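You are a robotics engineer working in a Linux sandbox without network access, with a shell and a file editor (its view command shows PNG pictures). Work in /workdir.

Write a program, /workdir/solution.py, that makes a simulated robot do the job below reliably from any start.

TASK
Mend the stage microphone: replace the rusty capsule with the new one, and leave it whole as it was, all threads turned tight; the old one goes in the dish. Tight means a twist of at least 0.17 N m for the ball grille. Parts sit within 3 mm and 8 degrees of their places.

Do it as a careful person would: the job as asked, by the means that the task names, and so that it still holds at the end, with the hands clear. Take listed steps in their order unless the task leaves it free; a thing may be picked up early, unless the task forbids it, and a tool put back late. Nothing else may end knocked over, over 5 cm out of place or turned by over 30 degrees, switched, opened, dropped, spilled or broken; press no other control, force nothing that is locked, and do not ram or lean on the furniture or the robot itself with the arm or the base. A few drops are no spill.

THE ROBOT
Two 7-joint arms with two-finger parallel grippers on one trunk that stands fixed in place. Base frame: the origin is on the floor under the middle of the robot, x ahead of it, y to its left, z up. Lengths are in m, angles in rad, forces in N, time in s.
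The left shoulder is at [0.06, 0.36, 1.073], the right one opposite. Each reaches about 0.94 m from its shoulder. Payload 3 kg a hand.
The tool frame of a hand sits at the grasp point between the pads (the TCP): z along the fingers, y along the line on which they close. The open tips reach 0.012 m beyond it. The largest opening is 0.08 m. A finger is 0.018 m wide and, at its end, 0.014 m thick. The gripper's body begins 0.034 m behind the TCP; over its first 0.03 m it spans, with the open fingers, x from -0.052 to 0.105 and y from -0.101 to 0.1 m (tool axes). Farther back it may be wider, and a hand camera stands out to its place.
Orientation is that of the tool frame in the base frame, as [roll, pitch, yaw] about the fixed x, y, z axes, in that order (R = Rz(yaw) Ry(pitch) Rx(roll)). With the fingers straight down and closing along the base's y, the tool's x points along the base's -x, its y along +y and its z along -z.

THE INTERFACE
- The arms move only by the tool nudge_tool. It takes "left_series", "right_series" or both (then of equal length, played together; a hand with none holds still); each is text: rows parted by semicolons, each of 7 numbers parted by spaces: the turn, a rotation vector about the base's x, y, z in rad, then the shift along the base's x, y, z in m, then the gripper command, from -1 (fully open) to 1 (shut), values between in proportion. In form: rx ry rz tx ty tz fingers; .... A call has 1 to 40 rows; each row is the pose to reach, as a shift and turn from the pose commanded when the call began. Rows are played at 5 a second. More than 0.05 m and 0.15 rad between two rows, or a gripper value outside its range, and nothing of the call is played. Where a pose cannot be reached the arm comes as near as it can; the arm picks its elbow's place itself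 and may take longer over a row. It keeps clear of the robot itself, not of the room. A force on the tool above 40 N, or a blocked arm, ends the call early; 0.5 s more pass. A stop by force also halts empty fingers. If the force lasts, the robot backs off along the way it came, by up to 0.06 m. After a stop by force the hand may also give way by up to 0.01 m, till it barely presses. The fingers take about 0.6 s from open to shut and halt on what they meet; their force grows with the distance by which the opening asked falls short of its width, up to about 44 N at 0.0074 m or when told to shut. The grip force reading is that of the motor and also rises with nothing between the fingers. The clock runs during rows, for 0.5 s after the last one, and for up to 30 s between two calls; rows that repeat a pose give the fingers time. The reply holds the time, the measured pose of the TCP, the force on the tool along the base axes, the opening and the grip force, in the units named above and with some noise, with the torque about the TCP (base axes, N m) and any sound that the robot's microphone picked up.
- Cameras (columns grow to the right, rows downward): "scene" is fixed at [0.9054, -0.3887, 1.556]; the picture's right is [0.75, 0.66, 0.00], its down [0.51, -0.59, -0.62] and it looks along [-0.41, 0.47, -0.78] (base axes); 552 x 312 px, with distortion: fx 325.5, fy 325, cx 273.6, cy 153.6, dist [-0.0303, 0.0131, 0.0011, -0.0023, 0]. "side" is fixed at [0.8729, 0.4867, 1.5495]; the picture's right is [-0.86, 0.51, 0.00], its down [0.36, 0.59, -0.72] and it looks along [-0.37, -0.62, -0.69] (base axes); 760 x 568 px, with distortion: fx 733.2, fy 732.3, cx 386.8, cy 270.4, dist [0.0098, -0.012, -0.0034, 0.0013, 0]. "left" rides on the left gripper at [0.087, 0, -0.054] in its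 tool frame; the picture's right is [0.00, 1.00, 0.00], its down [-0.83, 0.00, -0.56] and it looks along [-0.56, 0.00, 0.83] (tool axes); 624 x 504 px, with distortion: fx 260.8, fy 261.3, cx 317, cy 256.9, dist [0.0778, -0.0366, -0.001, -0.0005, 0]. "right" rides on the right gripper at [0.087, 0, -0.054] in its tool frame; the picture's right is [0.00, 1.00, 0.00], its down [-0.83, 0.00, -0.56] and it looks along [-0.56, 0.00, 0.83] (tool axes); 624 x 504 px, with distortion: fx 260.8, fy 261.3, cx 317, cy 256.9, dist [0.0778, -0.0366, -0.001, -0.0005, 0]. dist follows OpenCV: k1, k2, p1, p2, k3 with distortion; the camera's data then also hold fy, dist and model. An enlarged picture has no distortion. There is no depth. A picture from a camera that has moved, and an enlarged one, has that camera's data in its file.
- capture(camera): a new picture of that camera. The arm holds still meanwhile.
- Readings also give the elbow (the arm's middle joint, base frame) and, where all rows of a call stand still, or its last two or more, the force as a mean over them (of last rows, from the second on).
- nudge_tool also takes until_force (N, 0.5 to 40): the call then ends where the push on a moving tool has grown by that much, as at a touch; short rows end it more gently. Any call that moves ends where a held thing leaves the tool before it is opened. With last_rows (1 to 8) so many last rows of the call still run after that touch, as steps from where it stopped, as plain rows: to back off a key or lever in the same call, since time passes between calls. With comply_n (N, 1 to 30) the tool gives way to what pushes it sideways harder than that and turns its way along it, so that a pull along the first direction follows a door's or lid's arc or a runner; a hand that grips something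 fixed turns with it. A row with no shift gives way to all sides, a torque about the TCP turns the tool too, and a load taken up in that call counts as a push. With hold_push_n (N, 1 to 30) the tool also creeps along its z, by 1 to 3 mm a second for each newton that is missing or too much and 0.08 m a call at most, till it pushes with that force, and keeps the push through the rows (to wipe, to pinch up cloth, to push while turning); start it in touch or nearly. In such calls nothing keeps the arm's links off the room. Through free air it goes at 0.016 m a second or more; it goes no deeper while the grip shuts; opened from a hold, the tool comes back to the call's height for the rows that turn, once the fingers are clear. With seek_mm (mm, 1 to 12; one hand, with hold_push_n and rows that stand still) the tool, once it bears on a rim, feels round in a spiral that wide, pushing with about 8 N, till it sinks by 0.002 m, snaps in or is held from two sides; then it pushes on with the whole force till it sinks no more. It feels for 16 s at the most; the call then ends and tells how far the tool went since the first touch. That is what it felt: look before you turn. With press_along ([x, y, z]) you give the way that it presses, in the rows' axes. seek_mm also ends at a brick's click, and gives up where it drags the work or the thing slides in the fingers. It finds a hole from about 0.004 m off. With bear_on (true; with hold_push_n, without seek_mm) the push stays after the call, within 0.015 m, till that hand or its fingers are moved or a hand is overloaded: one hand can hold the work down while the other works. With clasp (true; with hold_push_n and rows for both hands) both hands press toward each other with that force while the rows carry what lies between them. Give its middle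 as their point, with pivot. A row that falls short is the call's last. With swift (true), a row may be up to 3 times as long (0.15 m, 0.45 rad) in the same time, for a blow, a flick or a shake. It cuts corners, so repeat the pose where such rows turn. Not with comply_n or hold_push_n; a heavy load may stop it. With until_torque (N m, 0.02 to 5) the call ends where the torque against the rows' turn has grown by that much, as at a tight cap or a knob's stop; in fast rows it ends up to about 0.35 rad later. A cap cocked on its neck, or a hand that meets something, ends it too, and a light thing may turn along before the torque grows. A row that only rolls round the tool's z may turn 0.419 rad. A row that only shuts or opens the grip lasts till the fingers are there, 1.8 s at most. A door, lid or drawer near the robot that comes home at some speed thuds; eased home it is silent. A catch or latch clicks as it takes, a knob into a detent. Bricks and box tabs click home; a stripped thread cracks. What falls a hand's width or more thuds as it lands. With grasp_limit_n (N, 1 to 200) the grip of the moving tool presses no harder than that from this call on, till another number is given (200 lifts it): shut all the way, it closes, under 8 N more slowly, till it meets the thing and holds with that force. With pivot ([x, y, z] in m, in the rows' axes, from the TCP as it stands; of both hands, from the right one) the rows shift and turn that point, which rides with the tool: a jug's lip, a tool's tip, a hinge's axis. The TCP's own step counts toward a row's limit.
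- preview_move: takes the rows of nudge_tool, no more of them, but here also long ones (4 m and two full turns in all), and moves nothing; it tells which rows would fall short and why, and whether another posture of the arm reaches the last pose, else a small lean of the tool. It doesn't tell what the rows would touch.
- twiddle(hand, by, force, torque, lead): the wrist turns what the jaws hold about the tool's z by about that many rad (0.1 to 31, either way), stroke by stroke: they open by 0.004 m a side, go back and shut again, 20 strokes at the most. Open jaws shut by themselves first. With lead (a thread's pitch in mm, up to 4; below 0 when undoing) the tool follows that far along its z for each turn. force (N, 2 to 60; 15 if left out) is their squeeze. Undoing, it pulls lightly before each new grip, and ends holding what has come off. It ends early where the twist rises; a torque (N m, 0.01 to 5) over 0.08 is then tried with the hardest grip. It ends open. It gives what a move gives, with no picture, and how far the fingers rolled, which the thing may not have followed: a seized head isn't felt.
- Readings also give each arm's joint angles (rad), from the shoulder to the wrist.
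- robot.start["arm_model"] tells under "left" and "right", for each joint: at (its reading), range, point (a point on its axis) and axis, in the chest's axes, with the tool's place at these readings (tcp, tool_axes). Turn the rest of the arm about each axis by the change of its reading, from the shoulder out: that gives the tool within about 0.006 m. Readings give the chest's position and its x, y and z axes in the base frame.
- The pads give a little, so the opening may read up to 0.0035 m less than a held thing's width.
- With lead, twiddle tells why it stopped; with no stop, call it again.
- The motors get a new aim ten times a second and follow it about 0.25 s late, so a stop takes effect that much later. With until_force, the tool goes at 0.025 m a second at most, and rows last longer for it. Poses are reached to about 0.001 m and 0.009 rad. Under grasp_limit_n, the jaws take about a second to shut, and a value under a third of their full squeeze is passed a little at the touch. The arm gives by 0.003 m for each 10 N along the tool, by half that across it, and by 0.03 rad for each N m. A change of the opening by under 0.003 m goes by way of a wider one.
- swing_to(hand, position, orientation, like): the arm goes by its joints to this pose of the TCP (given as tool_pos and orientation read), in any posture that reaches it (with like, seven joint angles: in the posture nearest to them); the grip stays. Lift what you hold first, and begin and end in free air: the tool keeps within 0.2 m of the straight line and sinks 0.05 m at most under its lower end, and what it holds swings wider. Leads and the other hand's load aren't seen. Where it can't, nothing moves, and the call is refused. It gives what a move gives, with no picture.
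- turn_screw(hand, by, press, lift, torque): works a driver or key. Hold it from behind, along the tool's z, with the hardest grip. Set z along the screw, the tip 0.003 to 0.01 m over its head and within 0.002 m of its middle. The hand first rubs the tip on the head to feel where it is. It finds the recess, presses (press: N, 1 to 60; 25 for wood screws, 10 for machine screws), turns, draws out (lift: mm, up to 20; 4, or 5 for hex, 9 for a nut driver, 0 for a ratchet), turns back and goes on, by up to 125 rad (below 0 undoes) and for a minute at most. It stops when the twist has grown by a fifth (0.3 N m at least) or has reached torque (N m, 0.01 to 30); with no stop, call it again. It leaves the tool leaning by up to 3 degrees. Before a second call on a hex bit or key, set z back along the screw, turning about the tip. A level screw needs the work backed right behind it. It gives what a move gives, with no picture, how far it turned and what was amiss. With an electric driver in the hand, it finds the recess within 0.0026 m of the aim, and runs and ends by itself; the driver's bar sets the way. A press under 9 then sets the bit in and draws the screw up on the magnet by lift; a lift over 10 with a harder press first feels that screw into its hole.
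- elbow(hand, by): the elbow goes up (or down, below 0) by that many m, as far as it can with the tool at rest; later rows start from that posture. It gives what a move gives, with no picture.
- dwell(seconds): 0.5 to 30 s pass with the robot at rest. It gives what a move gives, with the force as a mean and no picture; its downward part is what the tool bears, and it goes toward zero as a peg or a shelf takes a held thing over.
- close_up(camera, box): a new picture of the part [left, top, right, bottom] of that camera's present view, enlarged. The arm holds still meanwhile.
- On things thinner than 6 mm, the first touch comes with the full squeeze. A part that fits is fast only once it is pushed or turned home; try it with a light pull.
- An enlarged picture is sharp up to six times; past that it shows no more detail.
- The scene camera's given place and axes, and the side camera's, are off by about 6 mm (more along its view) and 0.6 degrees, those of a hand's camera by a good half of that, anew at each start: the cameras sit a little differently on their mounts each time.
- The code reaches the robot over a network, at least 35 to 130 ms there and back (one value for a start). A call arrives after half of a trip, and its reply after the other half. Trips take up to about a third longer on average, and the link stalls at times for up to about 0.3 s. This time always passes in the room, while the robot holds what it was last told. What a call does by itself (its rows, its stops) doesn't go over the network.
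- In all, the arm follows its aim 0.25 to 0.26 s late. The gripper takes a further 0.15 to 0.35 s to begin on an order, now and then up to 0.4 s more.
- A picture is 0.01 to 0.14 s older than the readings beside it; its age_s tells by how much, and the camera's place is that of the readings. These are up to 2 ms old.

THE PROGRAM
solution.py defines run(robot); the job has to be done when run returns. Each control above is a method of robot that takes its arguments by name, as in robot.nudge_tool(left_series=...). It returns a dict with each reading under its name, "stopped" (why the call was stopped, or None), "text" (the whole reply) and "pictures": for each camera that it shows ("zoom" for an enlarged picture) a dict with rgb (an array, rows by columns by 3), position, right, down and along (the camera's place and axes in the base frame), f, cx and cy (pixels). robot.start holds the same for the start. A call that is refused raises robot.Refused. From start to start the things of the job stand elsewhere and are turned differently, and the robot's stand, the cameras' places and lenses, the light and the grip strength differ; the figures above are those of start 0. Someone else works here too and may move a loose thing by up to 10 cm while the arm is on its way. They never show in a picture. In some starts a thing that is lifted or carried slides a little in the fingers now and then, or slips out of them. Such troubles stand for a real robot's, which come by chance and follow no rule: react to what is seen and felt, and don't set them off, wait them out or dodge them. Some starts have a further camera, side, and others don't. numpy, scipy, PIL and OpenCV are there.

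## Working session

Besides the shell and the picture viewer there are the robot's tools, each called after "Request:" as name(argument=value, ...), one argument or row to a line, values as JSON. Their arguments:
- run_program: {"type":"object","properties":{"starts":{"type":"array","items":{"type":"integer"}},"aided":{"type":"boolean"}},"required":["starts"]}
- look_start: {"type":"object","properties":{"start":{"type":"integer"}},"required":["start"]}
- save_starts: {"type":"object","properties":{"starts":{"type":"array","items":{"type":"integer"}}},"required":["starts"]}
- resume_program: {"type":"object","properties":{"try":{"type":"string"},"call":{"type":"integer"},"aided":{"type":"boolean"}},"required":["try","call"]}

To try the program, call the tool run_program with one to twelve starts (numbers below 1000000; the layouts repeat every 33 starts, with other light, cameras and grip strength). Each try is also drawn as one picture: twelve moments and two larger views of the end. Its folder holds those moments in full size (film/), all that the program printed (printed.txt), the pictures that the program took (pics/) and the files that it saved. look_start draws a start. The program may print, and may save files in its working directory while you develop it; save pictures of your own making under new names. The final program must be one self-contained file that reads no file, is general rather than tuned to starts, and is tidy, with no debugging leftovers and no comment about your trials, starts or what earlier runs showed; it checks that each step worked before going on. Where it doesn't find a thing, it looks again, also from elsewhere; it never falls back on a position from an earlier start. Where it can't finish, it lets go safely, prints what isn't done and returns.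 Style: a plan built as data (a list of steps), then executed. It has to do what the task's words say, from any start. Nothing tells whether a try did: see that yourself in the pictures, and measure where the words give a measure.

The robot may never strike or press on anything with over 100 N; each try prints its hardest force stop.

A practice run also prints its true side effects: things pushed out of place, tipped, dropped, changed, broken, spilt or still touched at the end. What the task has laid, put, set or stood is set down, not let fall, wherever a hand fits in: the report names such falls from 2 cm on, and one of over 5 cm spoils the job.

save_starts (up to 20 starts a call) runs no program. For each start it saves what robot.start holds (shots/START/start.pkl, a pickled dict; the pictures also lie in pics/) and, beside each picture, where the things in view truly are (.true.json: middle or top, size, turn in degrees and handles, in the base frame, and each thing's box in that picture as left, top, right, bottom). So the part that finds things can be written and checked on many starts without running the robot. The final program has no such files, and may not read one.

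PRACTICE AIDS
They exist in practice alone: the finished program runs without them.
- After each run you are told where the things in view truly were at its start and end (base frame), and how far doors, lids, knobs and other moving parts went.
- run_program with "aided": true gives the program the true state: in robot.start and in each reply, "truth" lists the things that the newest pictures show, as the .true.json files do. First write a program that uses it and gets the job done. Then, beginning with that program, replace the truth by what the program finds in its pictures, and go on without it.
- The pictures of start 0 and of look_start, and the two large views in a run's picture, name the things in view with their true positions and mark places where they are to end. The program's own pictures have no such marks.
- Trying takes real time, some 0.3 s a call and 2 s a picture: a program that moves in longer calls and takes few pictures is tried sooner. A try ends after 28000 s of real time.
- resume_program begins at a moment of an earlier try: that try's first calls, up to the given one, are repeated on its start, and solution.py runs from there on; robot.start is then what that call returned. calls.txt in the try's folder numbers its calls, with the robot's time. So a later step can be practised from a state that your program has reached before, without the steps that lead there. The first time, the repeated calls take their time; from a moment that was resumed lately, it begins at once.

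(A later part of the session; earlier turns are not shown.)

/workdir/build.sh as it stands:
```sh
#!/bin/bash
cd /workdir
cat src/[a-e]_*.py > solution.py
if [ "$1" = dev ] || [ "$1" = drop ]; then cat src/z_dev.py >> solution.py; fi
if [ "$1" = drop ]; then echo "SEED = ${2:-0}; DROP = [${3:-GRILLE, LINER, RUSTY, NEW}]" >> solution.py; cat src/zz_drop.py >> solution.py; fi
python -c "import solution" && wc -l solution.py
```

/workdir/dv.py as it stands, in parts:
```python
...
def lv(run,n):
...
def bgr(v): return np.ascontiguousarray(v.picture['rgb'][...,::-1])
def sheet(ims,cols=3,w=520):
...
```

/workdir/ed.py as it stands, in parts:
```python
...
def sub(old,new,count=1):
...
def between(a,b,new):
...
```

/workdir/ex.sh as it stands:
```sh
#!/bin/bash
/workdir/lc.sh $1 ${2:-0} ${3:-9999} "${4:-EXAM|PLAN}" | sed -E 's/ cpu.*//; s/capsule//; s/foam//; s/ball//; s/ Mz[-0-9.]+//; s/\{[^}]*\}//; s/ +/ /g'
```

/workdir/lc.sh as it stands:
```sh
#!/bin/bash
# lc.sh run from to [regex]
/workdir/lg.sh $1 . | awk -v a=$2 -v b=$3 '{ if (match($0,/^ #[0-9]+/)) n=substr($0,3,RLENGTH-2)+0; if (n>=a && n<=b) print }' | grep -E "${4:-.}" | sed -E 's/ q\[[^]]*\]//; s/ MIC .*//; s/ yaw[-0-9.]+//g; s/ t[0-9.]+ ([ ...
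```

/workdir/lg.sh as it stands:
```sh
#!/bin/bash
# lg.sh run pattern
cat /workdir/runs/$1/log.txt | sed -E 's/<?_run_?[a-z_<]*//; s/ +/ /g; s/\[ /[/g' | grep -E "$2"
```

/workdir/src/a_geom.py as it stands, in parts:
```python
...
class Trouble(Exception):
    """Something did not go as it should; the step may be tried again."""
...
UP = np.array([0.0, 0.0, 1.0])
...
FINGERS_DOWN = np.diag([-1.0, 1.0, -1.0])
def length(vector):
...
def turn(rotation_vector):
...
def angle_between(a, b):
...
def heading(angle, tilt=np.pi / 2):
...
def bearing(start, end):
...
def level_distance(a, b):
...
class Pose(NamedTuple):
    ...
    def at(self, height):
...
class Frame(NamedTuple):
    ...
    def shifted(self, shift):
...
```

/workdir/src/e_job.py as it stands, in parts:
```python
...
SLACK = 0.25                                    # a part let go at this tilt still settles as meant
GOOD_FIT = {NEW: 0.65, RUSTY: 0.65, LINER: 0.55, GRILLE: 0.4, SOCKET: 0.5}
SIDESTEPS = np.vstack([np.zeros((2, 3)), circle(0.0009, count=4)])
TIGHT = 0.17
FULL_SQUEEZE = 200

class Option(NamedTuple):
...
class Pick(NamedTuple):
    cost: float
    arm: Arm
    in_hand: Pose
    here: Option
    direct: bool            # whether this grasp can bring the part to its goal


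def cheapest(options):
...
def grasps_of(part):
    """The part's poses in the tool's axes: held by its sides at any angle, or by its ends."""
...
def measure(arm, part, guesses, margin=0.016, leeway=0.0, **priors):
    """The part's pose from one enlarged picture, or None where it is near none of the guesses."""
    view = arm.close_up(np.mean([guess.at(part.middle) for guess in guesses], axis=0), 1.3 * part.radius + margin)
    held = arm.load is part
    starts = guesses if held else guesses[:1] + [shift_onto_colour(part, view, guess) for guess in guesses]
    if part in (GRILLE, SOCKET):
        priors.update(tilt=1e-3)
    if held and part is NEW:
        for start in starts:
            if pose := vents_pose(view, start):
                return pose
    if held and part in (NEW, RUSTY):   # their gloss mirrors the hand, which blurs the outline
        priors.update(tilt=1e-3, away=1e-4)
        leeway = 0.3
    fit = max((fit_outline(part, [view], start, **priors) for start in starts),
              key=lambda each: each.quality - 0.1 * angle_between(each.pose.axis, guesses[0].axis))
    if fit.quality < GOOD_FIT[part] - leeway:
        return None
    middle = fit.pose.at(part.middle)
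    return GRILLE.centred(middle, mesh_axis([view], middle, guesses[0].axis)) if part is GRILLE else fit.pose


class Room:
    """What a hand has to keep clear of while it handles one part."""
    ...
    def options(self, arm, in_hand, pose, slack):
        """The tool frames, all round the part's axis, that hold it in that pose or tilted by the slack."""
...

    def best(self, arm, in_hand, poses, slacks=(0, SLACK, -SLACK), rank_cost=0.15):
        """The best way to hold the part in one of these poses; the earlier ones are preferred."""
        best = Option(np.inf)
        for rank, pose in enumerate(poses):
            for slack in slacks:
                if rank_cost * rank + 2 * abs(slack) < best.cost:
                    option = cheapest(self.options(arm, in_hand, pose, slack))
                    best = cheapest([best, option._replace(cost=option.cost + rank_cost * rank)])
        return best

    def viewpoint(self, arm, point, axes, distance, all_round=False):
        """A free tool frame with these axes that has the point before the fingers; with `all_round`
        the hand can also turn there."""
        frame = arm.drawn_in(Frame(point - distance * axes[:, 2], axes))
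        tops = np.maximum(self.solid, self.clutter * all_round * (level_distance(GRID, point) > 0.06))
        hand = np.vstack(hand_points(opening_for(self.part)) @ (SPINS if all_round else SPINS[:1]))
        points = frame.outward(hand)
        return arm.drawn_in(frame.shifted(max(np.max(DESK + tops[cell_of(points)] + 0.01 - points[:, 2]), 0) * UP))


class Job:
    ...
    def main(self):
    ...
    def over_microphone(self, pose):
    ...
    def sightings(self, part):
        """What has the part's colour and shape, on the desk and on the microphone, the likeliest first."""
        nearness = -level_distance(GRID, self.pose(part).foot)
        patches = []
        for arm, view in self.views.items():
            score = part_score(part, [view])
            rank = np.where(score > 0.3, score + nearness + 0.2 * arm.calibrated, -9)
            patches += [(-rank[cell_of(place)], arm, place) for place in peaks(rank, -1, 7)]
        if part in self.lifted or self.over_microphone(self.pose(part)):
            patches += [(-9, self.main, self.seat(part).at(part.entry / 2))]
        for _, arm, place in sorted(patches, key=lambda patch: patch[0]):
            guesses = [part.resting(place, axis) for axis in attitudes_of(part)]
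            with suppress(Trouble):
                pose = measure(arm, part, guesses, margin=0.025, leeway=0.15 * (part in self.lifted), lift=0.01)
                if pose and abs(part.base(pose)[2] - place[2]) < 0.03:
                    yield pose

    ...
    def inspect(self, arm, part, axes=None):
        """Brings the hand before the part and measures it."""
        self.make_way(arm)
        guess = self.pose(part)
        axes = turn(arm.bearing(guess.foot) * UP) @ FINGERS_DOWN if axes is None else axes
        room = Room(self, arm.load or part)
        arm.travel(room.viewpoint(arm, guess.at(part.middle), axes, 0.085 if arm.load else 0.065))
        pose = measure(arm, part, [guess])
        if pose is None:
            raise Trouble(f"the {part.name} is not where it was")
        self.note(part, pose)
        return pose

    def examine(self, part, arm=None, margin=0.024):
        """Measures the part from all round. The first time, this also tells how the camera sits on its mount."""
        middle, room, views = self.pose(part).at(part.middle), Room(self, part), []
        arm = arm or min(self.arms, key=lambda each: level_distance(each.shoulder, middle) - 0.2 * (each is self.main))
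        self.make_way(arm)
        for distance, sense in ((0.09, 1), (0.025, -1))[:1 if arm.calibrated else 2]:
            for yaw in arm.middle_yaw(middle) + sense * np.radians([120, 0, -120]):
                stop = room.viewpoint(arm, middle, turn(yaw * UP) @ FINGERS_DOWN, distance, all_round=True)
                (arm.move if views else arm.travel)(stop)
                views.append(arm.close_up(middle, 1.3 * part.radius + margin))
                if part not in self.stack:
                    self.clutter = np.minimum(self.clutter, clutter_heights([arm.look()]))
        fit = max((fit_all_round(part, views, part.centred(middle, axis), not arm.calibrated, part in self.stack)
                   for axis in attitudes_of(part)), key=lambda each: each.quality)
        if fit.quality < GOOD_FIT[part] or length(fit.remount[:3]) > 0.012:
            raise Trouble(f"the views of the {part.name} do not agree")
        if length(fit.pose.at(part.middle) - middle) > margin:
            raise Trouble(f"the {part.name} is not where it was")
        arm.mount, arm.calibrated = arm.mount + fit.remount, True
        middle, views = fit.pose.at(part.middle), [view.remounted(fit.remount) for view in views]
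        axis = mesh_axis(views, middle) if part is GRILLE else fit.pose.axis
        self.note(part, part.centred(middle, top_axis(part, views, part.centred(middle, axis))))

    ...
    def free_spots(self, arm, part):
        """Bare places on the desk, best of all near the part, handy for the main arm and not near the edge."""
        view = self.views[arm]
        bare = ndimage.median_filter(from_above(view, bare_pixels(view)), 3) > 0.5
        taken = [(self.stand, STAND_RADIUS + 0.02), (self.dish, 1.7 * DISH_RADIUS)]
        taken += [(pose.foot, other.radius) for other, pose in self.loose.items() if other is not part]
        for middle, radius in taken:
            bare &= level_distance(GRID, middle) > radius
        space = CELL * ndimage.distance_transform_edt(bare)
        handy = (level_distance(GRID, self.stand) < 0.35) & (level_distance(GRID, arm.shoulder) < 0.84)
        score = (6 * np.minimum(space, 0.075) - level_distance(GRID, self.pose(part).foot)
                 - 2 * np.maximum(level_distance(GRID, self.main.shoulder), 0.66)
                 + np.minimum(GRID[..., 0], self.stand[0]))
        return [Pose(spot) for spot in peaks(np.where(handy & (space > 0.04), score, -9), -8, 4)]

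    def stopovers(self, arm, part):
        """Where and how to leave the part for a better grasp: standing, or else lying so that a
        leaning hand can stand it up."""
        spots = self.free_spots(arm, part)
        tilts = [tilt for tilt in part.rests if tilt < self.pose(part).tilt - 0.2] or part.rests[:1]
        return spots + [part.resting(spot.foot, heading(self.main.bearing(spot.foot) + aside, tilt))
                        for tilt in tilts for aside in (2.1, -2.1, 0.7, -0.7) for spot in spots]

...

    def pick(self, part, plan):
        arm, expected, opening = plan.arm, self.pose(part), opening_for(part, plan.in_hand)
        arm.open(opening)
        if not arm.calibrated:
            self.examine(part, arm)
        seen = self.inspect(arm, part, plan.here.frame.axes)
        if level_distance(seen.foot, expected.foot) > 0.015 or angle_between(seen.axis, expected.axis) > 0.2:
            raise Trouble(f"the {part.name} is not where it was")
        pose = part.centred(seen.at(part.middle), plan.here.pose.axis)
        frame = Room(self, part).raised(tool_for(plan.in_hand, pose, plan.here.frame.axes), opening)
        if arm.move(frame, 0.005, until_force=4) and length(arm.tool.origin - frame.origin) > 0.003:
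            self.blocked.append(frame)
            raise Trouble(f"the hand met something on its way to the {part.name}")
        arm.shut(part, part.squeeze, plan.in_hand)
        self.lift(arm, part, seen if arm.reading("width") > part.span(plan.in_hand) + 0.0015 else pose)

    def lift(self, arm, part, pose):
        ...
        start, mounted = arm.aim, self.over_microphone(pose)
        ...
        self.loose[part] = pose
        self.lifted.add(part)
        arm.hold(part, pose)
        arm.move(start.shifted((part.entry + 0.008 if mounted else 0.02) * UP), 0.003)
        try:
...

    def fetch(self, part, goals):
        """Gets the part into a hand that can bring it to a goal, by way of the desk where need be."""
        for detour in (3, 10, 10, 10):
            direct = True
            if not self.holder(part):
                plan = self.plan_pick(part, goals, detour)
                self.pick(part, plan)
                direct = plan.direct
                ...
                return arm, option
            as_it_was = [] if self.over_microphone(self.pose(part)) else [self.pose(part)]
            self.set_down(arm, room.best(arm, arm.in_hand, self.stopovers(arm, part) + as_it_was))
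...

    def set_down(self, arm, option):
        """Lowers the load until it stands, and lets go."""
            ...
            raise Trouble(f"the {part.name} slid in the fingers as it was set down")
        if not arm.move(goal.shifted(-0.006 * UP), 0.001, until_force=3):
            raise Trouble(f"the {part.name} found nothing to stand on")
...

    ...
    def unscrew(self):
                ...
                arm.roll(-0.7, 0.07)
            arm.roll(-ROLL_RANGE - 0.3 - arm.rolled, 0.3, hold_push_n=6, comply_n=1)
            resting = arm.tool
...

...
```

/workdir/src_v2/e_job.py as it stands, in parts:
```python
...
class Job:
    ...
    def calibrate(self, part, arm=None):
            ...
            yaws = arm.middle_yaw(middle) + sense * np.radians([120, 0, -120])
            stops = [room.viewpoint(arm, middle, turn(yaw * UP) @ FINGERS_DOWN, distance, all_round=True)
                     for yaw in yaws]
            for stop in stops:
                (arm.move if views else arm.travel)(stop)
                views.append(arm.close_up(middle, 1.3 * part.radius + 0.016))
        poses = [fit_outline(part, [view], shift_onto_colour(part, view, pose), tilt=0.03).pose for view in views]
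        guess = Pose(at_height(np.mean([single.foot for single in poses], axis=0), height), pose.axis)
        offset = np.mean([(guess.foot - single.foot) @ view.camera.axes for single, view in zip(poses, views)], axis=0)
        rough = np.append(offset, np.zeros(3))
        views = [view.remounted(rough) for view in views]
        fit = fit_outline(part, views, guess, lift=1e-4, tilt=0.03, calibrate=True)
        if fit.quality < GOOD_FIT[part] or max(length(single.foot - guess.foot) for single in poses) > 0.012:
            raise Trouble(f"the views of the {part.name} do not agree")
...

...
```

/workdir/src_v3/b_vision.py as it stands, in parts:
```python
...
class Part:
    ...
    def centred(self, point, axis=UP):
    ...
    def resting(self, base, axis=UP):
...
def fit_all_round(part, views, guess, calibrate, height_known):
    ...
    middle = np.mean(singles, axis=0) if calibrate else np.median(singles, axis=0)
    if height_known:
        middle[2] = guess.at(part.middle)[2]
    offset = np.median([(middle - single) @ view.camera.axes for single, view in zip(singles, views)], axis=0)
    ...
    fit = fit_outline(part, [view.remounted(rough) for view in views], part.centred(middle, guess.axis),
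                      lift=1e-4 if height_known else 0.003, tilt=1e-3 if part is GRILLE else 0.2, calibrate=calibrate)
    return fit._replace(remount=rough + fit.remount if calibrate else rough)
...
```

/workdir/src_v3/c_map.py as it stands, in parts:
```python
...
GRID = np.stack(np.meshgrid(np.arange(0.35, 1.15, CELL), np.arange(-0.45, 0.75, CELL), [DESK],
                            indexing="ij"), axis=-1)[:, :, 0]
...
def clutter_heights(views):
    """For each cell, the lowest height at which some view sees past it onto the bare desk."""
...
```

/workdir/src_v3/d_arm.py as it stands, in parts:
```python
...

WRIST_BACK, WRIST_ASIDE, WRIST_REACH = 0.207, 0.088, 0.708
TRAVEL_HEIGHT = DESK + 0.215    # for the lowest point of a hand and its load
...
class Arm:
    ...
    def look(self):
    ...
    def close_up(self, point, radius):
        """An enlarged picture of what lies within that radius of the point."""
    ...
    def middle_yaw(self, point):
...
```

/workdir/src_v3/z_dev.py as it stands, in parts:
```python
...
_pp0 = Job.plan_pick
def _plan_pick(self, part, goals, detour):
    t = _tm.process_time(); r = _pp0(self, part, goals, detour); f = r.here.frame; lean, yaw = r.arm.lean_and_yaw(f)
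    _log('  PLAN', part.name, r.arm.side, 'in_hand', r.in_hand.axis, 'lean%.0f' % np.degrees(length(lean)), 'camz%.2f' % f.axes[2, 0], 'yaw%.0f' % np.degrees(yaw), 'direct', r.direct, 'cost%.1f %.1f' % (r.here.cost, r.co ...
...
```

```bash
cd /workdir && cat > e_.py <<'EOF'
from ed import *
sub("0.3, hold_push_n=6, comply_n=1)","0.3, hold_push_n=6, comply_n=1, until_torque=0.12)")
between('    def best(self, arm','    def viewpoint(','''    def best(self, arm, in_hand, poses, costs=None, slacks=(0, SLACK, -SLACK)):
        """The best way to hold the part in one of these poses; without costs, the earlier ones are preferred."""
        best, costs = Option(np.inf), costs or [0.15 * rank for rank in range(len(poses))]
        for rank in np.argsort(costs):
            for slack in slacks:
                if costs[rank] + 2 * abs(slack) < best.cost:
                    option = cheapest(self.options(arm, in_hand, poses[rank], slack))
                    best = cheapest([best, option._replace(cost=option.cost + costs[rank])])
        return best

''')
sub('''best of all near the part, handy for the main arm and not near the edge."""''','''best of all near the part, handy for this arm and the main one, and not
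        near the edge."""''')
sub('''                 - 2 * np.maximum(level_distance(GRID, self.main.shoulder), 0.66)
                 + np.minimum(GRID[..., 0], self.stand[0]))''','''                 - 2 * np.maximum(reach, 0.66) + np.minimum(GRID[..., 0], self.stand[0]))''')
sub('''        handy = (level_distance(GRID, self.stand) < 0.35) & (level_distance(GRID, arm.shoulder) < 0.84)
''','''        reach = np.maximum(level_distance(GRID, arm.shoulder), level_distance(GRID, self.main.shoulder))
        handy = (level_distance(GRID, self.stand) < 0.35) & (reach < 0.84)
''')
between('    def stopovers(self','    def pick(self','''    def stopovers(self, part, goals):
        """Poses in which the part may be left for another grasp, and for each the cost of going on to a
        goal. Where one grasp won't do for that, it still helps to have the part nearer upright."""
        room, tilt, costs = Room(self, part), self.pose(part).tilt, []
        spots = [spot for arm in self.arms for spot in self.free_spots(arm, part)]
        poses = spots + [part.resting(spot.foot, heading(self.main.bearing(spot.foot) + aside, rest))
                         for rest in part.rests if rest < tilt + 0.2
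                         for aside in (2.1, -2.1, 0.7, -0.7) for spot in spots]
        endings = [(room.best(arm, in_hand, goals).cost + CALIBRATING * (not arm.calibrated), arm, in_hand)
                   for arm in self.arms for in_hand in grasps_of(part)]
        for pose in poses:
            cost = 12 + 3 * pose.tilt if pose.tilt < tilt - 0.2 else DEAD_END
            for ending, arm, in_hand in sorted(endings, key=lambda each: each[0]):
                if ending < cost:
                    cost = min(cost, ending + room.best(arm, in_hand, [pose], slacks=[0]).cost)
            costs.append(cost)
        return poses, costs

    # Handling

    def plan_pick(self, part, goals):
        """The hand and grasp that best suit both the part's place and one of the goals, or else a
        stopover. A lying part may be taken a little askew: the pads turn it."""
        room, pose = Room(self, part), self.pose(part)
        poses = [part.centred(pose.at(part.middle), turn(skew * UP) @ pose.axis)
                 for skew in ((0, SLACK, -SLACK) if abs(pose.axis[2]) < 0.5 else (0,))]
        picks, plan = [], Option(DEAD_END)
        for arm in self.arms:
            for in_hand in grasps_of(part):
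                here = room.best(arm, in_hand, poses, [0, 1, 1][:len(poses)], slacks=[0])
                picks.append(Pick(here.cost + CALIBRATING * (not arm.calibrated), arm, in_hand, here))
        picks.sort(key=lambda each: each.cost)
        for direct, extra in ((True, 0), (False, DETOUR)):
            if picks[0].cost + extra < plan.cost:
                places = (goals,) if direct else self.stopovers(part, goals)
                for pick in picks:
                    if pick.cost + extra < plan.cost:
                        cost = pick.cost + extra + room.best(pick.arm, pick.in_hand, *places).cost
                        plan = cheapest([plan, pick._replace(cost=cost, direct=direct)])
        if plan.cost >= DEAD_END:
            raise Trouble(f"no hand can take the {part.name} to its place")
        return plan

''')
sub("    direct: bool            #","    direct: bool = True     #")
sub('''TIGHT = 0.17
''','''CALIBRATING, DETOUR, DEAD_END = 1.2, 3, 40      # costs in planning, where a lean of 1 rad costs 1
TIGHT = 0.17
''')
sub("for detour in (3, 10, 10, 10):","for _ in range(4):")
sub("self.plan_pick(part, goals, detour)\n","self.plan_pick(part, goals)\n")
between("            as_it_was = [] if","            self.lifted.add(part)\n            self.examine",'''            poses, costs = self.stopovers(part, goals)
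            if not self.over_microphone(self.pose(part)):
                poses, costs = poses + [self.pose(part)], costs + [DEAD_END]
            self.set_down(arm, room.best(arm, arm.in_hand, poses, costs))
''')
sub("def _plan_pick(self, part, goals, detour):","def _plan_pick(self, part, goals):")
sub("_pp0(self, part, goals, detour)","_pp0(self, part, goals)")
EOF
python e_.py; ./build.sh dev; cat t_plan.py
```

```text
1485 solution.py
from offl import *
# normal plans on all saved layouts, with true places
for s in range(33):
    d,T=load(s); r=R(); r.start=d; j=Job(r)
    if not all(k in T for k in ('ball grille','new capsule','scrap')): print(s,'?'); continue
    j.stand=at_height(T['ball grille']['centre'],DESK); j.dish=at_height(T['scrap'].get('centre') or T['scrap']['top'],DESK+DISH_FLOOR); j.clutter=np.zeros(GRID.shape[:2])
    j.loose[NEW]=Pose(at_height(T['new capsule']['centre'],DESK)); j.main.calibrated=True
    j.stack=[SOCKET,RUSTY]; j.loose[GRILLE]=Pose(j.stand+[-.02,.15,0]); j.loose[LINER]=Pose(j.stand+[-.02,.25,0])
    j.stopovers=lambda a,p:[]
    out=[]
    for p,goals in ((RUSTY,j.dish_places(RUSTY)),(NEW,[j.seat(NEW)])):
        try:
            k=j.plan_pick(p,goals,3); o=Room(j,p).best(k.arm,k.in_hand,goals)
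            out.append('%s lean%2.0f/%2.0f tilt%2.0f c%.1f'%(k.arm.side[0],np.degrees(length(k.arm.lean_and_yaw(k.here.frame)[0])),np.degrees(length(k.arm.lean_and_yaw(o.frame)[0])),np.degrees(o.pose.tilt),k.cost))
        except Trouble as t: out.append('NONE')
        j.stack=[SOCKET]; j.loose[RUSTY]=Pose(j.dish)
    print(s,*out,sep=' | ',end='\n' if s%2 else '      ')
```

Request:
run_program(
  starts=[100],
  aided=true,
)

```text
start 100: the program ran to its end; ended at 555 s after 263 calls; force stops 0; side effects: none; picture: runs/038_start100/film.png
truly, at the start (base frame, m): stage microphone handle middle [0.785, 0.199, 0.82], turned -117.0 degrees; new capsule middle [0.786, 0.039, 0.766], turned -22.0 degrees; ball grille middle [0.785, 0.199, 0.907], turned -117.0 degrees; scrap top [0.84, -0.095, 0.754], turned -90.0 degrees
truly, at the end (base frame, m): stage microphone handle middle [0.784, 0.199, 0.82], turned -118.0 degrees; new capsule middle [0.784, 0.199, 0.897], turned 24.0 degrees; ball grille middle [0.784, 0.199, 0.907], turned 50.0 degrees; rusty capsule middle [0.831, -0.099, 0.77], turned -82.0 degrees; scrap top [0.84, -0.095, 0.754], turned -90.0 degrees
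truly, parts that move: charger switch turns from -12 (shut) to 12 (open) degrees: -12 at the start, -12 to -12 on the way, -12 at the end; second spring contact slides from 0 (shut) to 4 (open) mm: -0 at the start, -0 to -0 on the way, -0 at the end; first spring contact slides from 0 (shut) to 4 (open) mm: -0 at the start, -0 to -0 on the way, -0 at the end; copy button slides from 0 (shut) to 2 (open) mm: -0 at the start, -0 to -0 on the way, -0 at the end; dock switch turns from -12 (shut) to 12 (open) degrees: -12 at the start, -12 to -12 on the way, -12 at the end; top drawer unit drawer slides from 0 (shut) to 405 (open) mm: 0 at the start, 0 to 0 on the way, 0 at the end
#258 The ball grille was tightened with 0.34 N m.
#263 The microphone is mended, and the rusty capsule is in the dish.
```

```bash
cd /workdir && ./ex.sh 038_start100 90 320 'PLAN|EXAM|open<let_go' | sed -E 's/ err.*//; s/views [0-9]+ [0-9]+//' | cut -c1-130 | head -9; ./lg.sh 038_start100 'PLAN' | awk '{printf "%s ",$NF}'; echo; ./ex.sh 037_start108 110 150 'PLAN rusty|set_down<discard' | sed -E 's/ err.* F/ F/' | cut -c1-150
```

```text
 #100 l open<let_go<set_down<set_aside n1 p[760.9 451.1 767.1]
 PLAN rusty left in_hand [-0. 0. -1.] lean0 camz0.00 direct False cost0.0 9.6
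 #114 l open<let_go<set_down<fetch<discard n1 p[731.1 0.4 776.5]
 EXAMINE rusty  [730.15 -0.73 766.55] [0. 0. 1.] tilt0 TRUE [729. 0. 766.] z0.75 tilt0
 PLAN rusty right in_hand [-0.17 0. -0.98] lean10 camz-0.17 direct True cost1.6 4.8
 EXAMINE rusty  [728.88 -0.77 767.07] [0. 0. 1.] tilt0 TRUE [729. 0. 766.] z0.75 tilt0
 #162 r open<let_go<set_down<discard n1 p[831. -99.1 779.9]
 PLAN new left in_hand [-0.17 0. -0.98] lean10 camz-0.17 direct True cost1.4 1.5
 #178 l open<let_go<mount n1 p[784.2 199. 905.7]
cpu1.4 cpu1.0 cpu8.4 cpu8.9 cpu0.3 cpu0.3 cpu0.4 
 PLAN rusty left in_hand [-0.5 0. -0.87] lean30 camz-0.50 direct True cost0.7 2.9
 #121 l travel<set_down<discard n20 p[751.2 -124.6 995.3] F[-0.6 0.4 -0.6] w0.0234 [760. -124. 991.] z0.968 tilt59
 #122 l travel<set_down<discard n18 p[780.8 -138.7 831.8] F[0.3 0.1 -1.5] w0.0234 [789. -144. 830.] z0.812 tilt76
 MEASURE measure_load<set_down<discard rusty [788.28 -144.45 830.48] z826.5 tilt75.8 TRUE [789. -144. 830.] z0.812 tilt76
 #124 l move<set_down<discard n14 p[780.7 -139.8 775.3] F[0.3 1.4 1.1] w0.0234 [788. -145. 773.] z0.756 tilt76
 #125 l move<set_down<discard n15 p[780.3 -140.4 773.4] F[0.5 0.4 0.2] w0.0234 [788. -146. 771.] z0.754 tilt76
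 #126 l open<let_go<set_down<discard n1 p[780.8 -141.2 773.2] F[0.1 0.1 0.4] w0.0339
 #127 l move<let_go<set_down<discard n6 p[780.5 -140. 818.7] F[-0.6 -1.2 0.2] w0.0339
```

```bash
cd /workdir && ./build.sh drop 4 "LINER, NEW"
```

```text
1504 solution.py
```

Request:
run_program(
  starts=[13,17,18,22,25,29],
  aided=true,
)

```text
start 13: the program ran to its end; ended at 942 s after 539 calls; force stops 0; side effects: none; picture: runs/039_start13/film.png
truly, at the start (base frame, m): stage microphone handle middle [0.747, 0.21, 0.82], turned -113.0 degrees; new capsule middle [0.826, 0.036, 0.766], turned -122.0 degrees; ball grille middle [0.747, 0.21, 0.907], turned -113.0 degrees; scrap top [0.79, -0.095, 0.754], turned -90.0 degrees
truly, at the end (base frame, m): stage microphone handle middle [0.747, 0.21, 0.82], turned -112.0 degrees; new capsule middle [0.942, 0.098, 0.766], turned -127.0 degrees; foam liner middle [0.838, 0.356, 0.764], turned 32.0 degrees; ball grille middle [0.718, 0.362, 0.777], turned -13.0 degrees; rusty capsule middle [0.774, -0.086, 0.77], turned -141.0 degrees; scrap top [0.79, -0.095, 0.754], turned -90.0 degrees
truly, parts that move: charger switch turns from -12 (shut) to 12 (open) degrees: -12 at the start, -12 to -12 on the way, -12 at the end; second spring contact slides from 0 (shut) to 4 (open) mm: -0 at the start, -0 to -0 on the way, -0 at the end; first spring contact slides from 0 (shut) to 4 (open) mm: -0 at the start, -0 to -0 on the way, -0 at the end; dock switch turns from -12 (shut) to 12 (open) degrees: -12 at the start, -12 to -12 on the way, -12 at the end; top drawer unit drawer slides from 0 (shut) to 405 (open) mm: 0 at the start, 0 to 0 on the way, 0 at the end; copy button slides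 from 0 (shut) to 2 (open) mm: -0 at the start, -0 to -0 on the way, -0 at the end; microphone switch turns from -12 (shut) to 12 (open) degrees: -12 at the start, -12 to -12 on the way, -12 at the end
#91 While trying to set the liner aside: TEST DROP of the foam liner.
#147 While trying to plug the new capsule in: TEST DROP of the new capsule.
#261 While trying to plug the new capsule in: not found: new capsule.
#409 While trying to plug the new capsule in: not found: new capsule.
#533 While trying to plug the new capsule in: not found: new capsule.
#537 Not done: plug the new capsule in; put the liner back; put the grille back; screw the grille tight; see that the rusty capsule is still in the dish; draw the hands back.

start 17: the program ran to its end; ended at 654 s after 349 calls; force stops 0; side effects: none; picture: runs/039_start17/film.png
truly, at the start (base frame, m): stage microphone handle middle [0.786, 0.258, 0.82], turned -129.0 degrees; new capsule middle [0.744, 0.139, 0.766], turned -153.0 degrees; ball grille middle [0.786, 0.258, 0.907], turned -129.0 degrees; scrap top [0.771, -0.025, 0.754], turned 148.0 degrees; dish middle [0.771, -0.025, 0.761], turned 148.0 degrees
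truly, at the end (base frame, m): stage microphone handle middle [0.786, 0.258, 0.82], turned -129.0 degrees; new capsule middle [0.786, 0.258, 0.897], turned 116.0 degrees; ball grille middle [0.786, 0.258, 0.907], turned -150.0 degrees; rusty capsule middle [0.773, -0.027, 0.77], turned -143.0 degrees; scrap top [0.771, -0.025, 0.754], turned 148.0 degrees
truly, parts that move: charger switch turns from -12 (shut) to 12 (open) degrees: -12 at the start, -12 to -12 on the way, -12 at the end; second spring contact slides from 0 (shut) to 4 (open) mm: -0 at the start, -0 to -0 on the way, -0 at the end; first spring contact slides from 0 (shut) to 4 (open) mm: -0 at the start, -0 to -0 on the way, -0 at the end; copy button slides from 0 (shut) to 2 (open) mm: -0 at the start, -0 to -0 on the way, -0 at the end; top drawer unit drawer slides from 0 (shut) to 405 (open) mm: 0 at the start, 0 to 0 on the way, 0 at the end
#110 While trying to set the liner aside: TEST DROP of the foam liner.
#172 While trying to plug the new capsule in: TEST DROP of the new capsule.
#345 The ball grille was tightened with 0.63 N m.
#349 The microphone is mended, and the rusty capsule is in the dish.

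start 18: the program ran to its end; ended at 751 s after 377 calls; force stops 0; side effects: none; picture: runs/039_start18/film.png
truly, at the start (base frame, m): stage microphone handle middle [0.688, 0.101, 0.82], turned -71.0 degrees; new capsule middle [0.706, -0.02, 0.766], turned -7.0 degrees; ball grille middle [0.688, 0.101, 0.907], turned -71.0 degrees; scrap top [0.69, -0.145, 0.754], turned -90.0 degrees; marker middle [0.808, 0.299, 0.757], turned -86.0 degrees; drive middle [0.868, 0.39, 0.808], turned -90.0 degrees
truly, at the end (base frame, m): stage microphone handle middle [0.687, 0.101, 0.82], turned -72.0 degrees; new capsule middle [0.687, 0.101, 0.897], turned -162.0 degrees; ball grille middle [0.687, 0.101, 0.907], turned -4.0 degrees; rusty capsule middle [0.69, -0.146, 0.77], turned -117.0 degrees; scrap top [0.69, -0.145, 0.754], turned -90.0 degrees
truly, parts that move: charger switch turns from -12 (shut) to 12 (open) degrees: -12 at the start, -12 to -12 on the way, -12 at the end; second spring contact slides from 0 (shut) to 4 (open) mm: -0 at the start, -0 to -0 on the way, -0 at the end; first spring contact slides from 0 (shut) to 4 (open) mm: -0 at the start, -0 to -0 on the way, -0 at the end; top drawer unit drawer slides from 0 (shut) to 405 (open) mm: 0 at the start, 0 to 0 on the way, 0 at the end; copy button slides from 0 (shut) to 2 (open) mm: -0 at the start, -0 to -0 on the way, -0 at the end
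#90 While trying to set the liner aside: TEST DROP of the foam liner.
#181 While trying to plug the new capsule in: TEST DROP of the new capsule.
#221 While trying to plug the new capsule in: the new capsule found nothing to stand on.
#229 While trying to plug the new capsule in: the new capsule found nothing to stand on.
#237 While trying to plug the new capsule in: the new capsule found nothing to stand on.
#371 The ball grille was tightened with 0.71 N m.
#377 The microphone is mended, and the rusty capsule is in the dish.

start 22: the program ran to its end; ended at 829 s after 484 calls; force stops 0; side effects: none; picture: runs/039_start22/film.png
truly, at the start (base frame, m): stage microphone handle middle [0.82, 0.279, 0.82], turned -104.0 degrees; new capsule middle [0.774, 0.168, 0.766], turned 5.0 degrees; ball grille middle [0.82, 0.279, 0.907], turned -104.0 degrees; scrap top [0.79, 0.005, 0.754], turned -90.0 degrees; dish middle [0.79, 0.005, 0.761], turned -90.0 degrees
truly, at the end (base frame, m): stage microphone handle middle [0.82, 0.279, 0.82], turned -104.0 degrees; new capsule middle [0.91, 0.131, 0.762], turned 151.0 degrees; foam liner middle [0.706, 0.492, 0.764], turned -54.0 degrees; ball grille middle [0.717, 0.393, 0.777], turned 89.0 degrees; rusty capsule middle [0.793, 0.003, 0.77], turned -153.0 degrees; scrap top [0.79, 0.005, 0.754], turned -90.0 degrees
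truly, parts that move: charger switch turns from -12 (shut) to 12 (open) degrees: -12 at the start, -12 to -12 on the way, -12 at the end; second spring contact slides from 0 (shut) to 4 (open) mm: -0 at the start, -0 to -0 on the way, -0 at the end; first spring contact slides from 0 (shut) to 4 (open) mm: -0 at the start, -0 to -0 on the way, -0 at the end; top drawer unit drawer slides from 0 (shut) to 405 (open) mm: 0 at the start, 0 to 0 on the way, 0 at the end; copy button slides from 0 (shut) to 2 (open) mm: -0 at the start, -0 to -0 on the way, -0 at the end; dock switch turns from -12 (shut) to 12 (open) degrees: -12 at the start, -12 to -12 on the way, -12 at the end
#90 While trying to set the liner aside: TEST DROP of the foam liner.
#151 While trying to plug the new capsule in: TEST DROP of the new capsule.
#185 While trying to plug the new capsule in: the new capsule is sliding out of the fingers.
#276 While trying to plug the new capsule in: not found: new capsule.
#369 While trying to plug the new capsule in: not found: new capsule.
#479 While trying to plug the new capsule in: not found: new capsule.
#484 Not done: plug the new capsule in; put the liner back; put the grille back; screw the grille tight; see that the rusty capsule is still in the dish; draw the hands back.

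start 25: the program ran to its end; ended at 1065 s after 542 calls; force stops 0; side effects: none; picture: runs/039_start25/film.png
truly, at the start (base frame, m): stage microphone handle middle [0.809, 0.13, 0.82], turned -93.0 degrees; new capsule middle [0.768, -0.06, 0.766], turned 76.0 degrees; ball grille middle [0.809, 0.13, 0.907], turned -93.0 degrees; scrap top [0.79, -0.145, 0.754], turned -90.0 degrees
truly, at the end (base frame, m): stage microphone handle middle [0.809, 0.13, 0.82], turned -93.0 degrees; new capsule middle [0.764, -0.082, 0.762], turned -178.0 degrees; foam liner middle [0.722, 0.348, 0.764], turned 80.0 degrees; ball grille middle [0.71, 0.249, 0.777], turned 1.0 degrees; rusty capsule middle [0.786, -0.156, 0.766], turned 52.0 degrees; scrap top [0.795, -0.149, 0.754], turned -90.0 degrees
truly, parts that move: charger switch turns from -12 (shut) to 12 (open) degrees: -12 at the start, -12 to -12 on the way, -12 at the end; second spring contact slides from 0 (shut) to 4 (open) mm: -0 at the start, -0 to -0 on the way, -0 at the end; first spring contact slides from 0 (shut) to 4 (open) mm: -0 at the start, -0 to -0 on the way, -0 at the end; top drawer unit drawer slides from 0 (shut) to 405 (open) mm: 0 at the start, 0 to 0 on the way, 0 at the end; copy button slides from 0 (shut) to 2 (open) mm: -0 at the start, -0 to -0 on the way, -0 at the end; dock switch turns from -12 (shut) to 12 (open) degrees: -12 at the start, -12 to -12 on the way, -12 at the end; microphone switch turns from -12 (shut) to 12 (open) degrees: -12 at the start, -12 to -12 on the way, -12 at the end
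#98 While trying to set the liner aside: TEST DROP of the foam liner.
#150 While trying to put the rusty capsule in the dish: something is in the way of the rusty capsule.
#163 While trying to put the rusty capsule in the dish: something is in the way of the rusty capsule.
#188 While trying to plug the new capsule in: TEST DROP of the new capsule.
#236 While trying to plug the new capsule in: the views of the new capsule do not agree.
#342 While trying to plug the new capsule in: the views of the new capsule do not agree.
#391 While trying to plug the new capsule in: the views of the new capsule do not agree.
#440 While trying to plug the new capsule in: the views of the new capsule do not agree.
#489 While trying to plug the new capsule in: the views of the new capsule do not agree.
#538 While trying to plug the new capsule in: the views of the new capsule do not agree.
#542 Not done: plug the new capsule in; put the liner back; put the grille back; screw the grille tight; see that the rusty capsule is still in the dish; draw the hands back.

start 29: the program ran to its end; ended at 696 s after 357 calls; force stops 0; side effects: none; picture: runs/039_start29/film.png
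truly, at the start (base frame, m): stage microphone handle middle [0.7, 0.214, 0.82], turned -61.0 degrees; new capsule middle [0.658, -0.011, 0.766], turned 150.0 degrees; ball grille middle [0.7, 0.214, 0.907], turned -61.0 degrees; scrap top [0.568, 0.023, 0.754], turned 7.0 degrees; dish middle [0.568, 0.023, 0.761], turned 7.0 degrees
truly, at the end (base frame, m): stage microphone handle middle [0.701, 0.213, 0.82], turned -60.0 degrees; new capsule middle [0.701, 0.212, 0.897], turned -96.0 degrees; ball grille middle [0.701, 0.213, 0.907], turned 6.0 degrees; rusty capsule middle [0.571, 0.02, 0.77], turned -90.0 degrees; scrap top [0.568, 0.023, 0.754], turned 7.0 degrees
truly, parts that move: charger switch turns from -12 (shut) to 12 (open) degrees: -12 at the start, -12 to -12 on the way, -12 at the end; second spring contact slides from 0 (shut) to 4 (open) mm: -0 at the start, -0 to -0 on the way, -0 at the end; first spring contact slides from 0 (shut) to 4 (open) mm: -0 at the start, -0 to -0 on the way, -0 at the end; copy button slides from 0 (shut) to 2 (open) mm: -0 at the start, -0 to -0 on the way, -0 at the end; top drawer unit drawer slides from 0 (shut) to 405 (open) mm: 0 at the start, 0 to 0 on the way, 0 at the end
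#91 While trying to set the liner aside: TEST DROP of the foam liner.
#159 While trying to plug the new capsule in: TEST DROP of the new capsule.
#351 The ball grille was tightened with 0.43 N m.
#357 The microphone is mended, and the rusty capsule is in the dish.
```

```bash
cd /workdir && ./ex.sh 039_start25 190 237 'PLAN|EXAM|round' | cut -c1-140 | awk '/round/{print $NF=="" ? "" : $0; next}1' | sed -E 's/ round \[[^]]*\] ->//' | tail -13; echo; ./ex.sh 039_start13 147 175 'EXAM|MEAS|view.*close' | cut -c1-150 | head -8; echo; ./ex.sh 039_start18 208 222 'PLAN|MEAS|move<' | sed -E 's/ err.* F/ F/' | cut -c1-150
```

```text
 [763.56 -85.5 761.88] [0.02 1. 0.02] q0.63 [-0. -0. -0. 0. 0. 0.]
 [764.29 -86.82 751.15] [-0.84 0.45 -0.29] q0.07 [0. -0. -0. 0. 0. 0.]
 EXAMINE new views 76 81 [763.68 -80.81 761.89] [-0.02 -1. -0.03] tilt92 TRUE [764. -82. 762.] z0.749 tilt90
 PLAN new right in_hand [0.94 0. -0.34] lean22 camz-0.37 direct True cost4.4 8.6
 [764.25 -86.36 757.55] [-0.23 0.01 0.97] q0.24 [0.7 -1.08 3.68 -1.81 4.24 3.56]
 [763.77 -85.9 757.63] [0.18 -0. -0.98] q0.20 [0.56 -1.42 2.69 -1.09 3.4 2.14]
 [765.07 -82.32 760.53] [0.96 -0.02 0.28] q0.15 [-2.56 -4.76 0.16 -0.45 3.17 2.06]
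 [761.37 -85.68 753.83] [0.87 0.48 0.11] q0.09 [-1.08 -6.32 0.81 -2.08 1.32 1.6 ]
 [763.89 -86.17 756.85] [0.02 1. -0.01] q0.50 [1.45 -1.28 3.82 -0.46 1.05 2.61]
 [763.94 -85.95 760.43] [0.03 1. 0.01] q0.50 [1.56 1.27 1.7 3.07 0.88 2.23]
 [764.6 -86.4 757. ] [-0.04 1. -0.07] q0.37 [0.19 -2.02 3.61 -2.45 6.06 3.42]
 [765.5 -87.24 750.33] [-0.77 0.63 0.07] q0.06 [1.11 -10.06 -7.13 -5.34 4.09 3.91]
 EXAMINE new views 82 93 [763.68 -80.81 761.89] [-0.02 -1. -0.03] tilt92 TRUE [764. -82. 762.] z0.749 tilt90

 #151 view 50 left close_up
 MEASURE sightings<search<survey new None TRUE [942. 98. 766.] z0.75 tilt0
 #152 view 51 left close_up
 MEASURE sightings<search<survey new None TRUE [942. 98. 766.] z0.75 tilt0
 #153 view 52 left close_up
 MEASURE sightings<search<survey new [938.76 99.28 768.84] z752.5 tilt0.5 TRUE [942. 98. 766.] z0.75 tilt0
 #154 view 53 left close_up
 MEASURE sightings<search<survey new [938.97 99.18 768.63] z752.3 tilt0.3 TRUE [942. 98. 766.] z0.75 tilt0

 PLAN new left in_hand [-0.98 0. 0.17] lean8 camz-0.14 direct False cost1.1 11.0
 MEASURE inspect<pick<fetch<set_aside<mount new [762.87 -24.15 761.78] z762.1 tilt91.1 TRUE [762. -25. 762.] z0.75 tilt90
 #213 l move<pick<fetch<set_aside<mount n15 p[766.5 -23.8 765. ] F[0.8 -0.5 0.1] w0.0339 
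 #215 l move<lift<pick<fetch<set_aside<mount n9 p[766.5 -24.8 784.9] F[0. -0.4 -0.2] w0.0226 [761. -24. 782.] z0.769 tilt90
 MEASURE measure_load<has_slid<lift<pick<fetch<set_as new [763.1 -23.22 776.07] z776.6 tilt91.8 TRUE [761. -24. 782.] z0.769 tilt90
 MEASURE measure_load<set_down<fetch<set_aside<mount new [596.43 -22.7 818.9 ] z818.9 tilt89.9 TRUE [594. -23. 828.] z0.815 tilt89
 #220 l move<set_down<fetch<set_aside<mount n13 p[601.8 -20.8 780.6] F[-0.1 -0.8 -0.1] w0.0226 [596. -21. 777.] z0.765 tilt89
 #221 l move<set_down<fetch<set_aside<mount n15 p[601. -21.3 768.4] F[-0.3 0.4 -0.2] w0.0226 [595. -22. 765.] z0.753 tilt89
```

```bash
cd /workdir && for r in 13 22; do ./ex.sh 039_start$r 160 215 'EXAM|round' | sed -E 's/ round .* (q[0-9.]+).*/\1/' | tr '\n' ' ' | cut -c1-420; echo; done; ./ex.sh 039_start22 172 186 'PLAN|MEAS.*(insp|load)|shut' | sed -E 's/ err.* F/ F/' | cut -c1-150; n=$(./ex.sh 039_start13 160 215 EXAM | head -1 | awk '{print $4}'); m=$(./ex.sh 039_start22 186 230 EXAM | head -1 | awk '{print $4}'); python - $n $m <<'EOF'
import sys
from dv import *
n,m=map(int,sys.argv[1:])
sheet([bgr(lv('039_start13',k)) for k in (n,n+2,n+4)]+[bgr(lv('039_start22',k)) for k in (m,m+2,m+4)],6,240)
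EOF
```

```text
 EXAMINE new views 65 68 [938.76 99.28 768.84] [0.01 0. 1. ] tilt0 TRUE [942. 98. 766.] z0.75 tilt0  EXAMINE new views 69 68 [1098.26 481.27 764.09] [-0.07 1. 0.02] tilt89 TRUE [942. 98. 766.] z0.75 tilt0  EXAMINE new views 69 72 [991.9 417.97 769.15] [0.35 0.05 0.94] tilt21 TRUE [942. 98. 766.] z0.75 tilt0  EXAMINE new views 90 93 [991.57 474.14 764.51] [0.35 0.17 0.92] tilt23 TRUE [942. 98. 766.] z0.75 tilt0 

q0.19 q0.19 q0.07 q0.08 q0.67 q0.07 q0.11 q0.28  EXAMINE new views 62 67 [908.56 132.08 762.29] [-0.52 -0.85 0.01] tilt90 TRUE [908. 132. 762.] z0.746 tilt90 q0.20 q0.22 q0.19 q0.62 q0.60 q0.57 q0.17 q0.24  EXAMINE new views 82 87 [903.03 131.13 763.79] [0.51 -0.28 0.82] tilt35 TRUE [910. 131. 762.] z0.746 tilt90 

 PLAN new left in_hand [0. 1. 0.] lean45 camz0.71 direct False cost3.8 12.4
 MEASURE inspect<pick<fetch<set_aside<mount new [909.58 130.73 746.5 ] z746.8 tilt91.1 TRUE [908. 132. 762.] z0.746 tilt90
 #180 l shut<pick<fetch<set_aside<mount n1 p[909. 132.8 767.4] F[-0.1 0.2 -0.6] w0.0354 
 MEASURE measure_load<has_slid<lift<pick<fetch<set_as new [909.32 133.78 776.34] z776.7 tilt91.1 TRUE [909. 132. 782.] z0.766 tilt90
```

View /workdir/v/a.png

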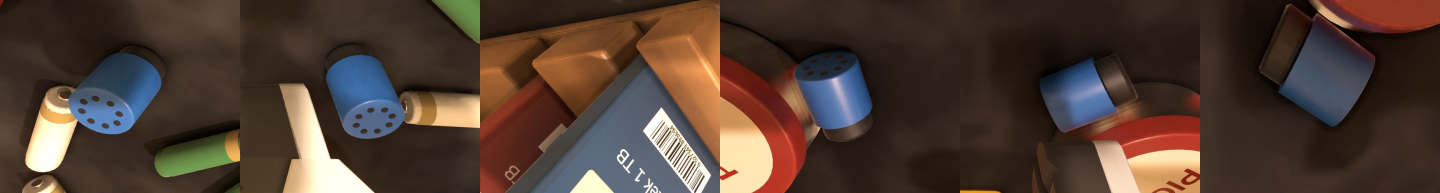

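```bash
cd /workdir && cat > e_.py <<'EOF'
from ed import *
between("        for distance, sense in ((0.09, 1)","        fit = max((fit_all_round",'''        stops = [room.viewpoint(arm, middle, turn(yaw * UP) @ FINGERS_DOWN, distance, all_round=True)
                 for distance, sense in ((0.09, 1), (0.025, -1))[:1 if arm.calibrated else 2]
                 for yaw in arm.middle_yaw(middle) + sense * np.radians([120, 0, -120])]
        for stop in stops:
            (arm.travel if stop is stops[0] else arm.move)(stop)
            with suppress(Trouble):
                views.append(arm.close_up(middle, 1.3 * part.radius + margin))
            if part not in self.stack:
                self.clutter = np.minimum(self.clutter, clutter_heights([arm.look()]))
        if len(views) <= len(stops) / 2:
            raise Trouble(f"the {part.name} is too far away to be looked at")
''')
sub("if fit.quality < GOOD_FIT[part] or length(fit.remount[:3]) > 0.012:","if fit.quality < FAIR_FIT or length(fit.remount[:3]) > 0.012:")
sub("SIDESTEPS = ","FAIR_FIT = 0.4                                  # enough where several views agree\nSIDESTEPS = ")
sub("        pose = measure(arm, part, [guess])\n","        pose = measure(arm, part, [guess], lift=0.02 if self.over_microphone(guess) else 0.002)\n")
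sub("    if height_known:\n","    if height_known or calibrate:\n")
sub("lift=1e-4 if height_known else 0.003,","lift=1e-4 if height_known else 0.002,")
sub("goal.shifted(-0.006 * UP), 0.001, until_force=3","goal.shifted(-0.011 * UP), 0.001, until_force=3")
sub('''            rank = np.where(score > 0.3, score''','''            rank = np.where((score > 0.3) & in_reach, score''')
sub('''        patches = []
''','''        in_reach = np.any([level_distance(GRID, arm.shoulder) < LONGEST_REACH for arm in self.arms], axis=0)
        patches = []
''')
sub("WRIST_BACK, WRIST_ASIDE, WRIST_REACH = 0.207, 0.088, 0.708","WRIST_BACK, WRIST_ASIDE, WRIST_REACH, LONGEST_REACH = 0.207, 0.088, 0.708, 0.95")
sub('''key=lambda each: each.quality - 0.1 * angle_between(each.pose.axis, guesses[0].axis))''','''key=lambda each: (each.quality - 0.1 * angle_between(each.pose.axis, guesses[0].axis)
                                - 10 * held * length(each.pose.foot - guesses[0].foot)))''')
EOF
python e_.py; ./build.sh drop 4 "LINER, NEW"; ./ex.sh 039_start18 215 217 'fit' | sed -E 's/.*guess//' | cut -c1-120
```

```text
1511 solution.py
 [746.65 -23.69 782.24] [1. -0.09 -0.03] -> [746.79 -22.41 781.73] [1. -0.09 -0.03] q0.00 
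 [746.65 -23.69 777.24] [1. -0.09 -0.03] -> [746.88 -21.71 776.58] [1. -0.09 -0.03] q0.39 
 [746.65 -23.69 772.24] [1. -0.09 -0.03] -> [746.68 -23.45 772.71] [1. -0.09 -0.03] q0.33 
 [746.65 -23.69 767.24] [1. -0.09 -0.03] -> [746.75 -22.79 770.05] [1. -0.09 -0.03] q0.00 
```

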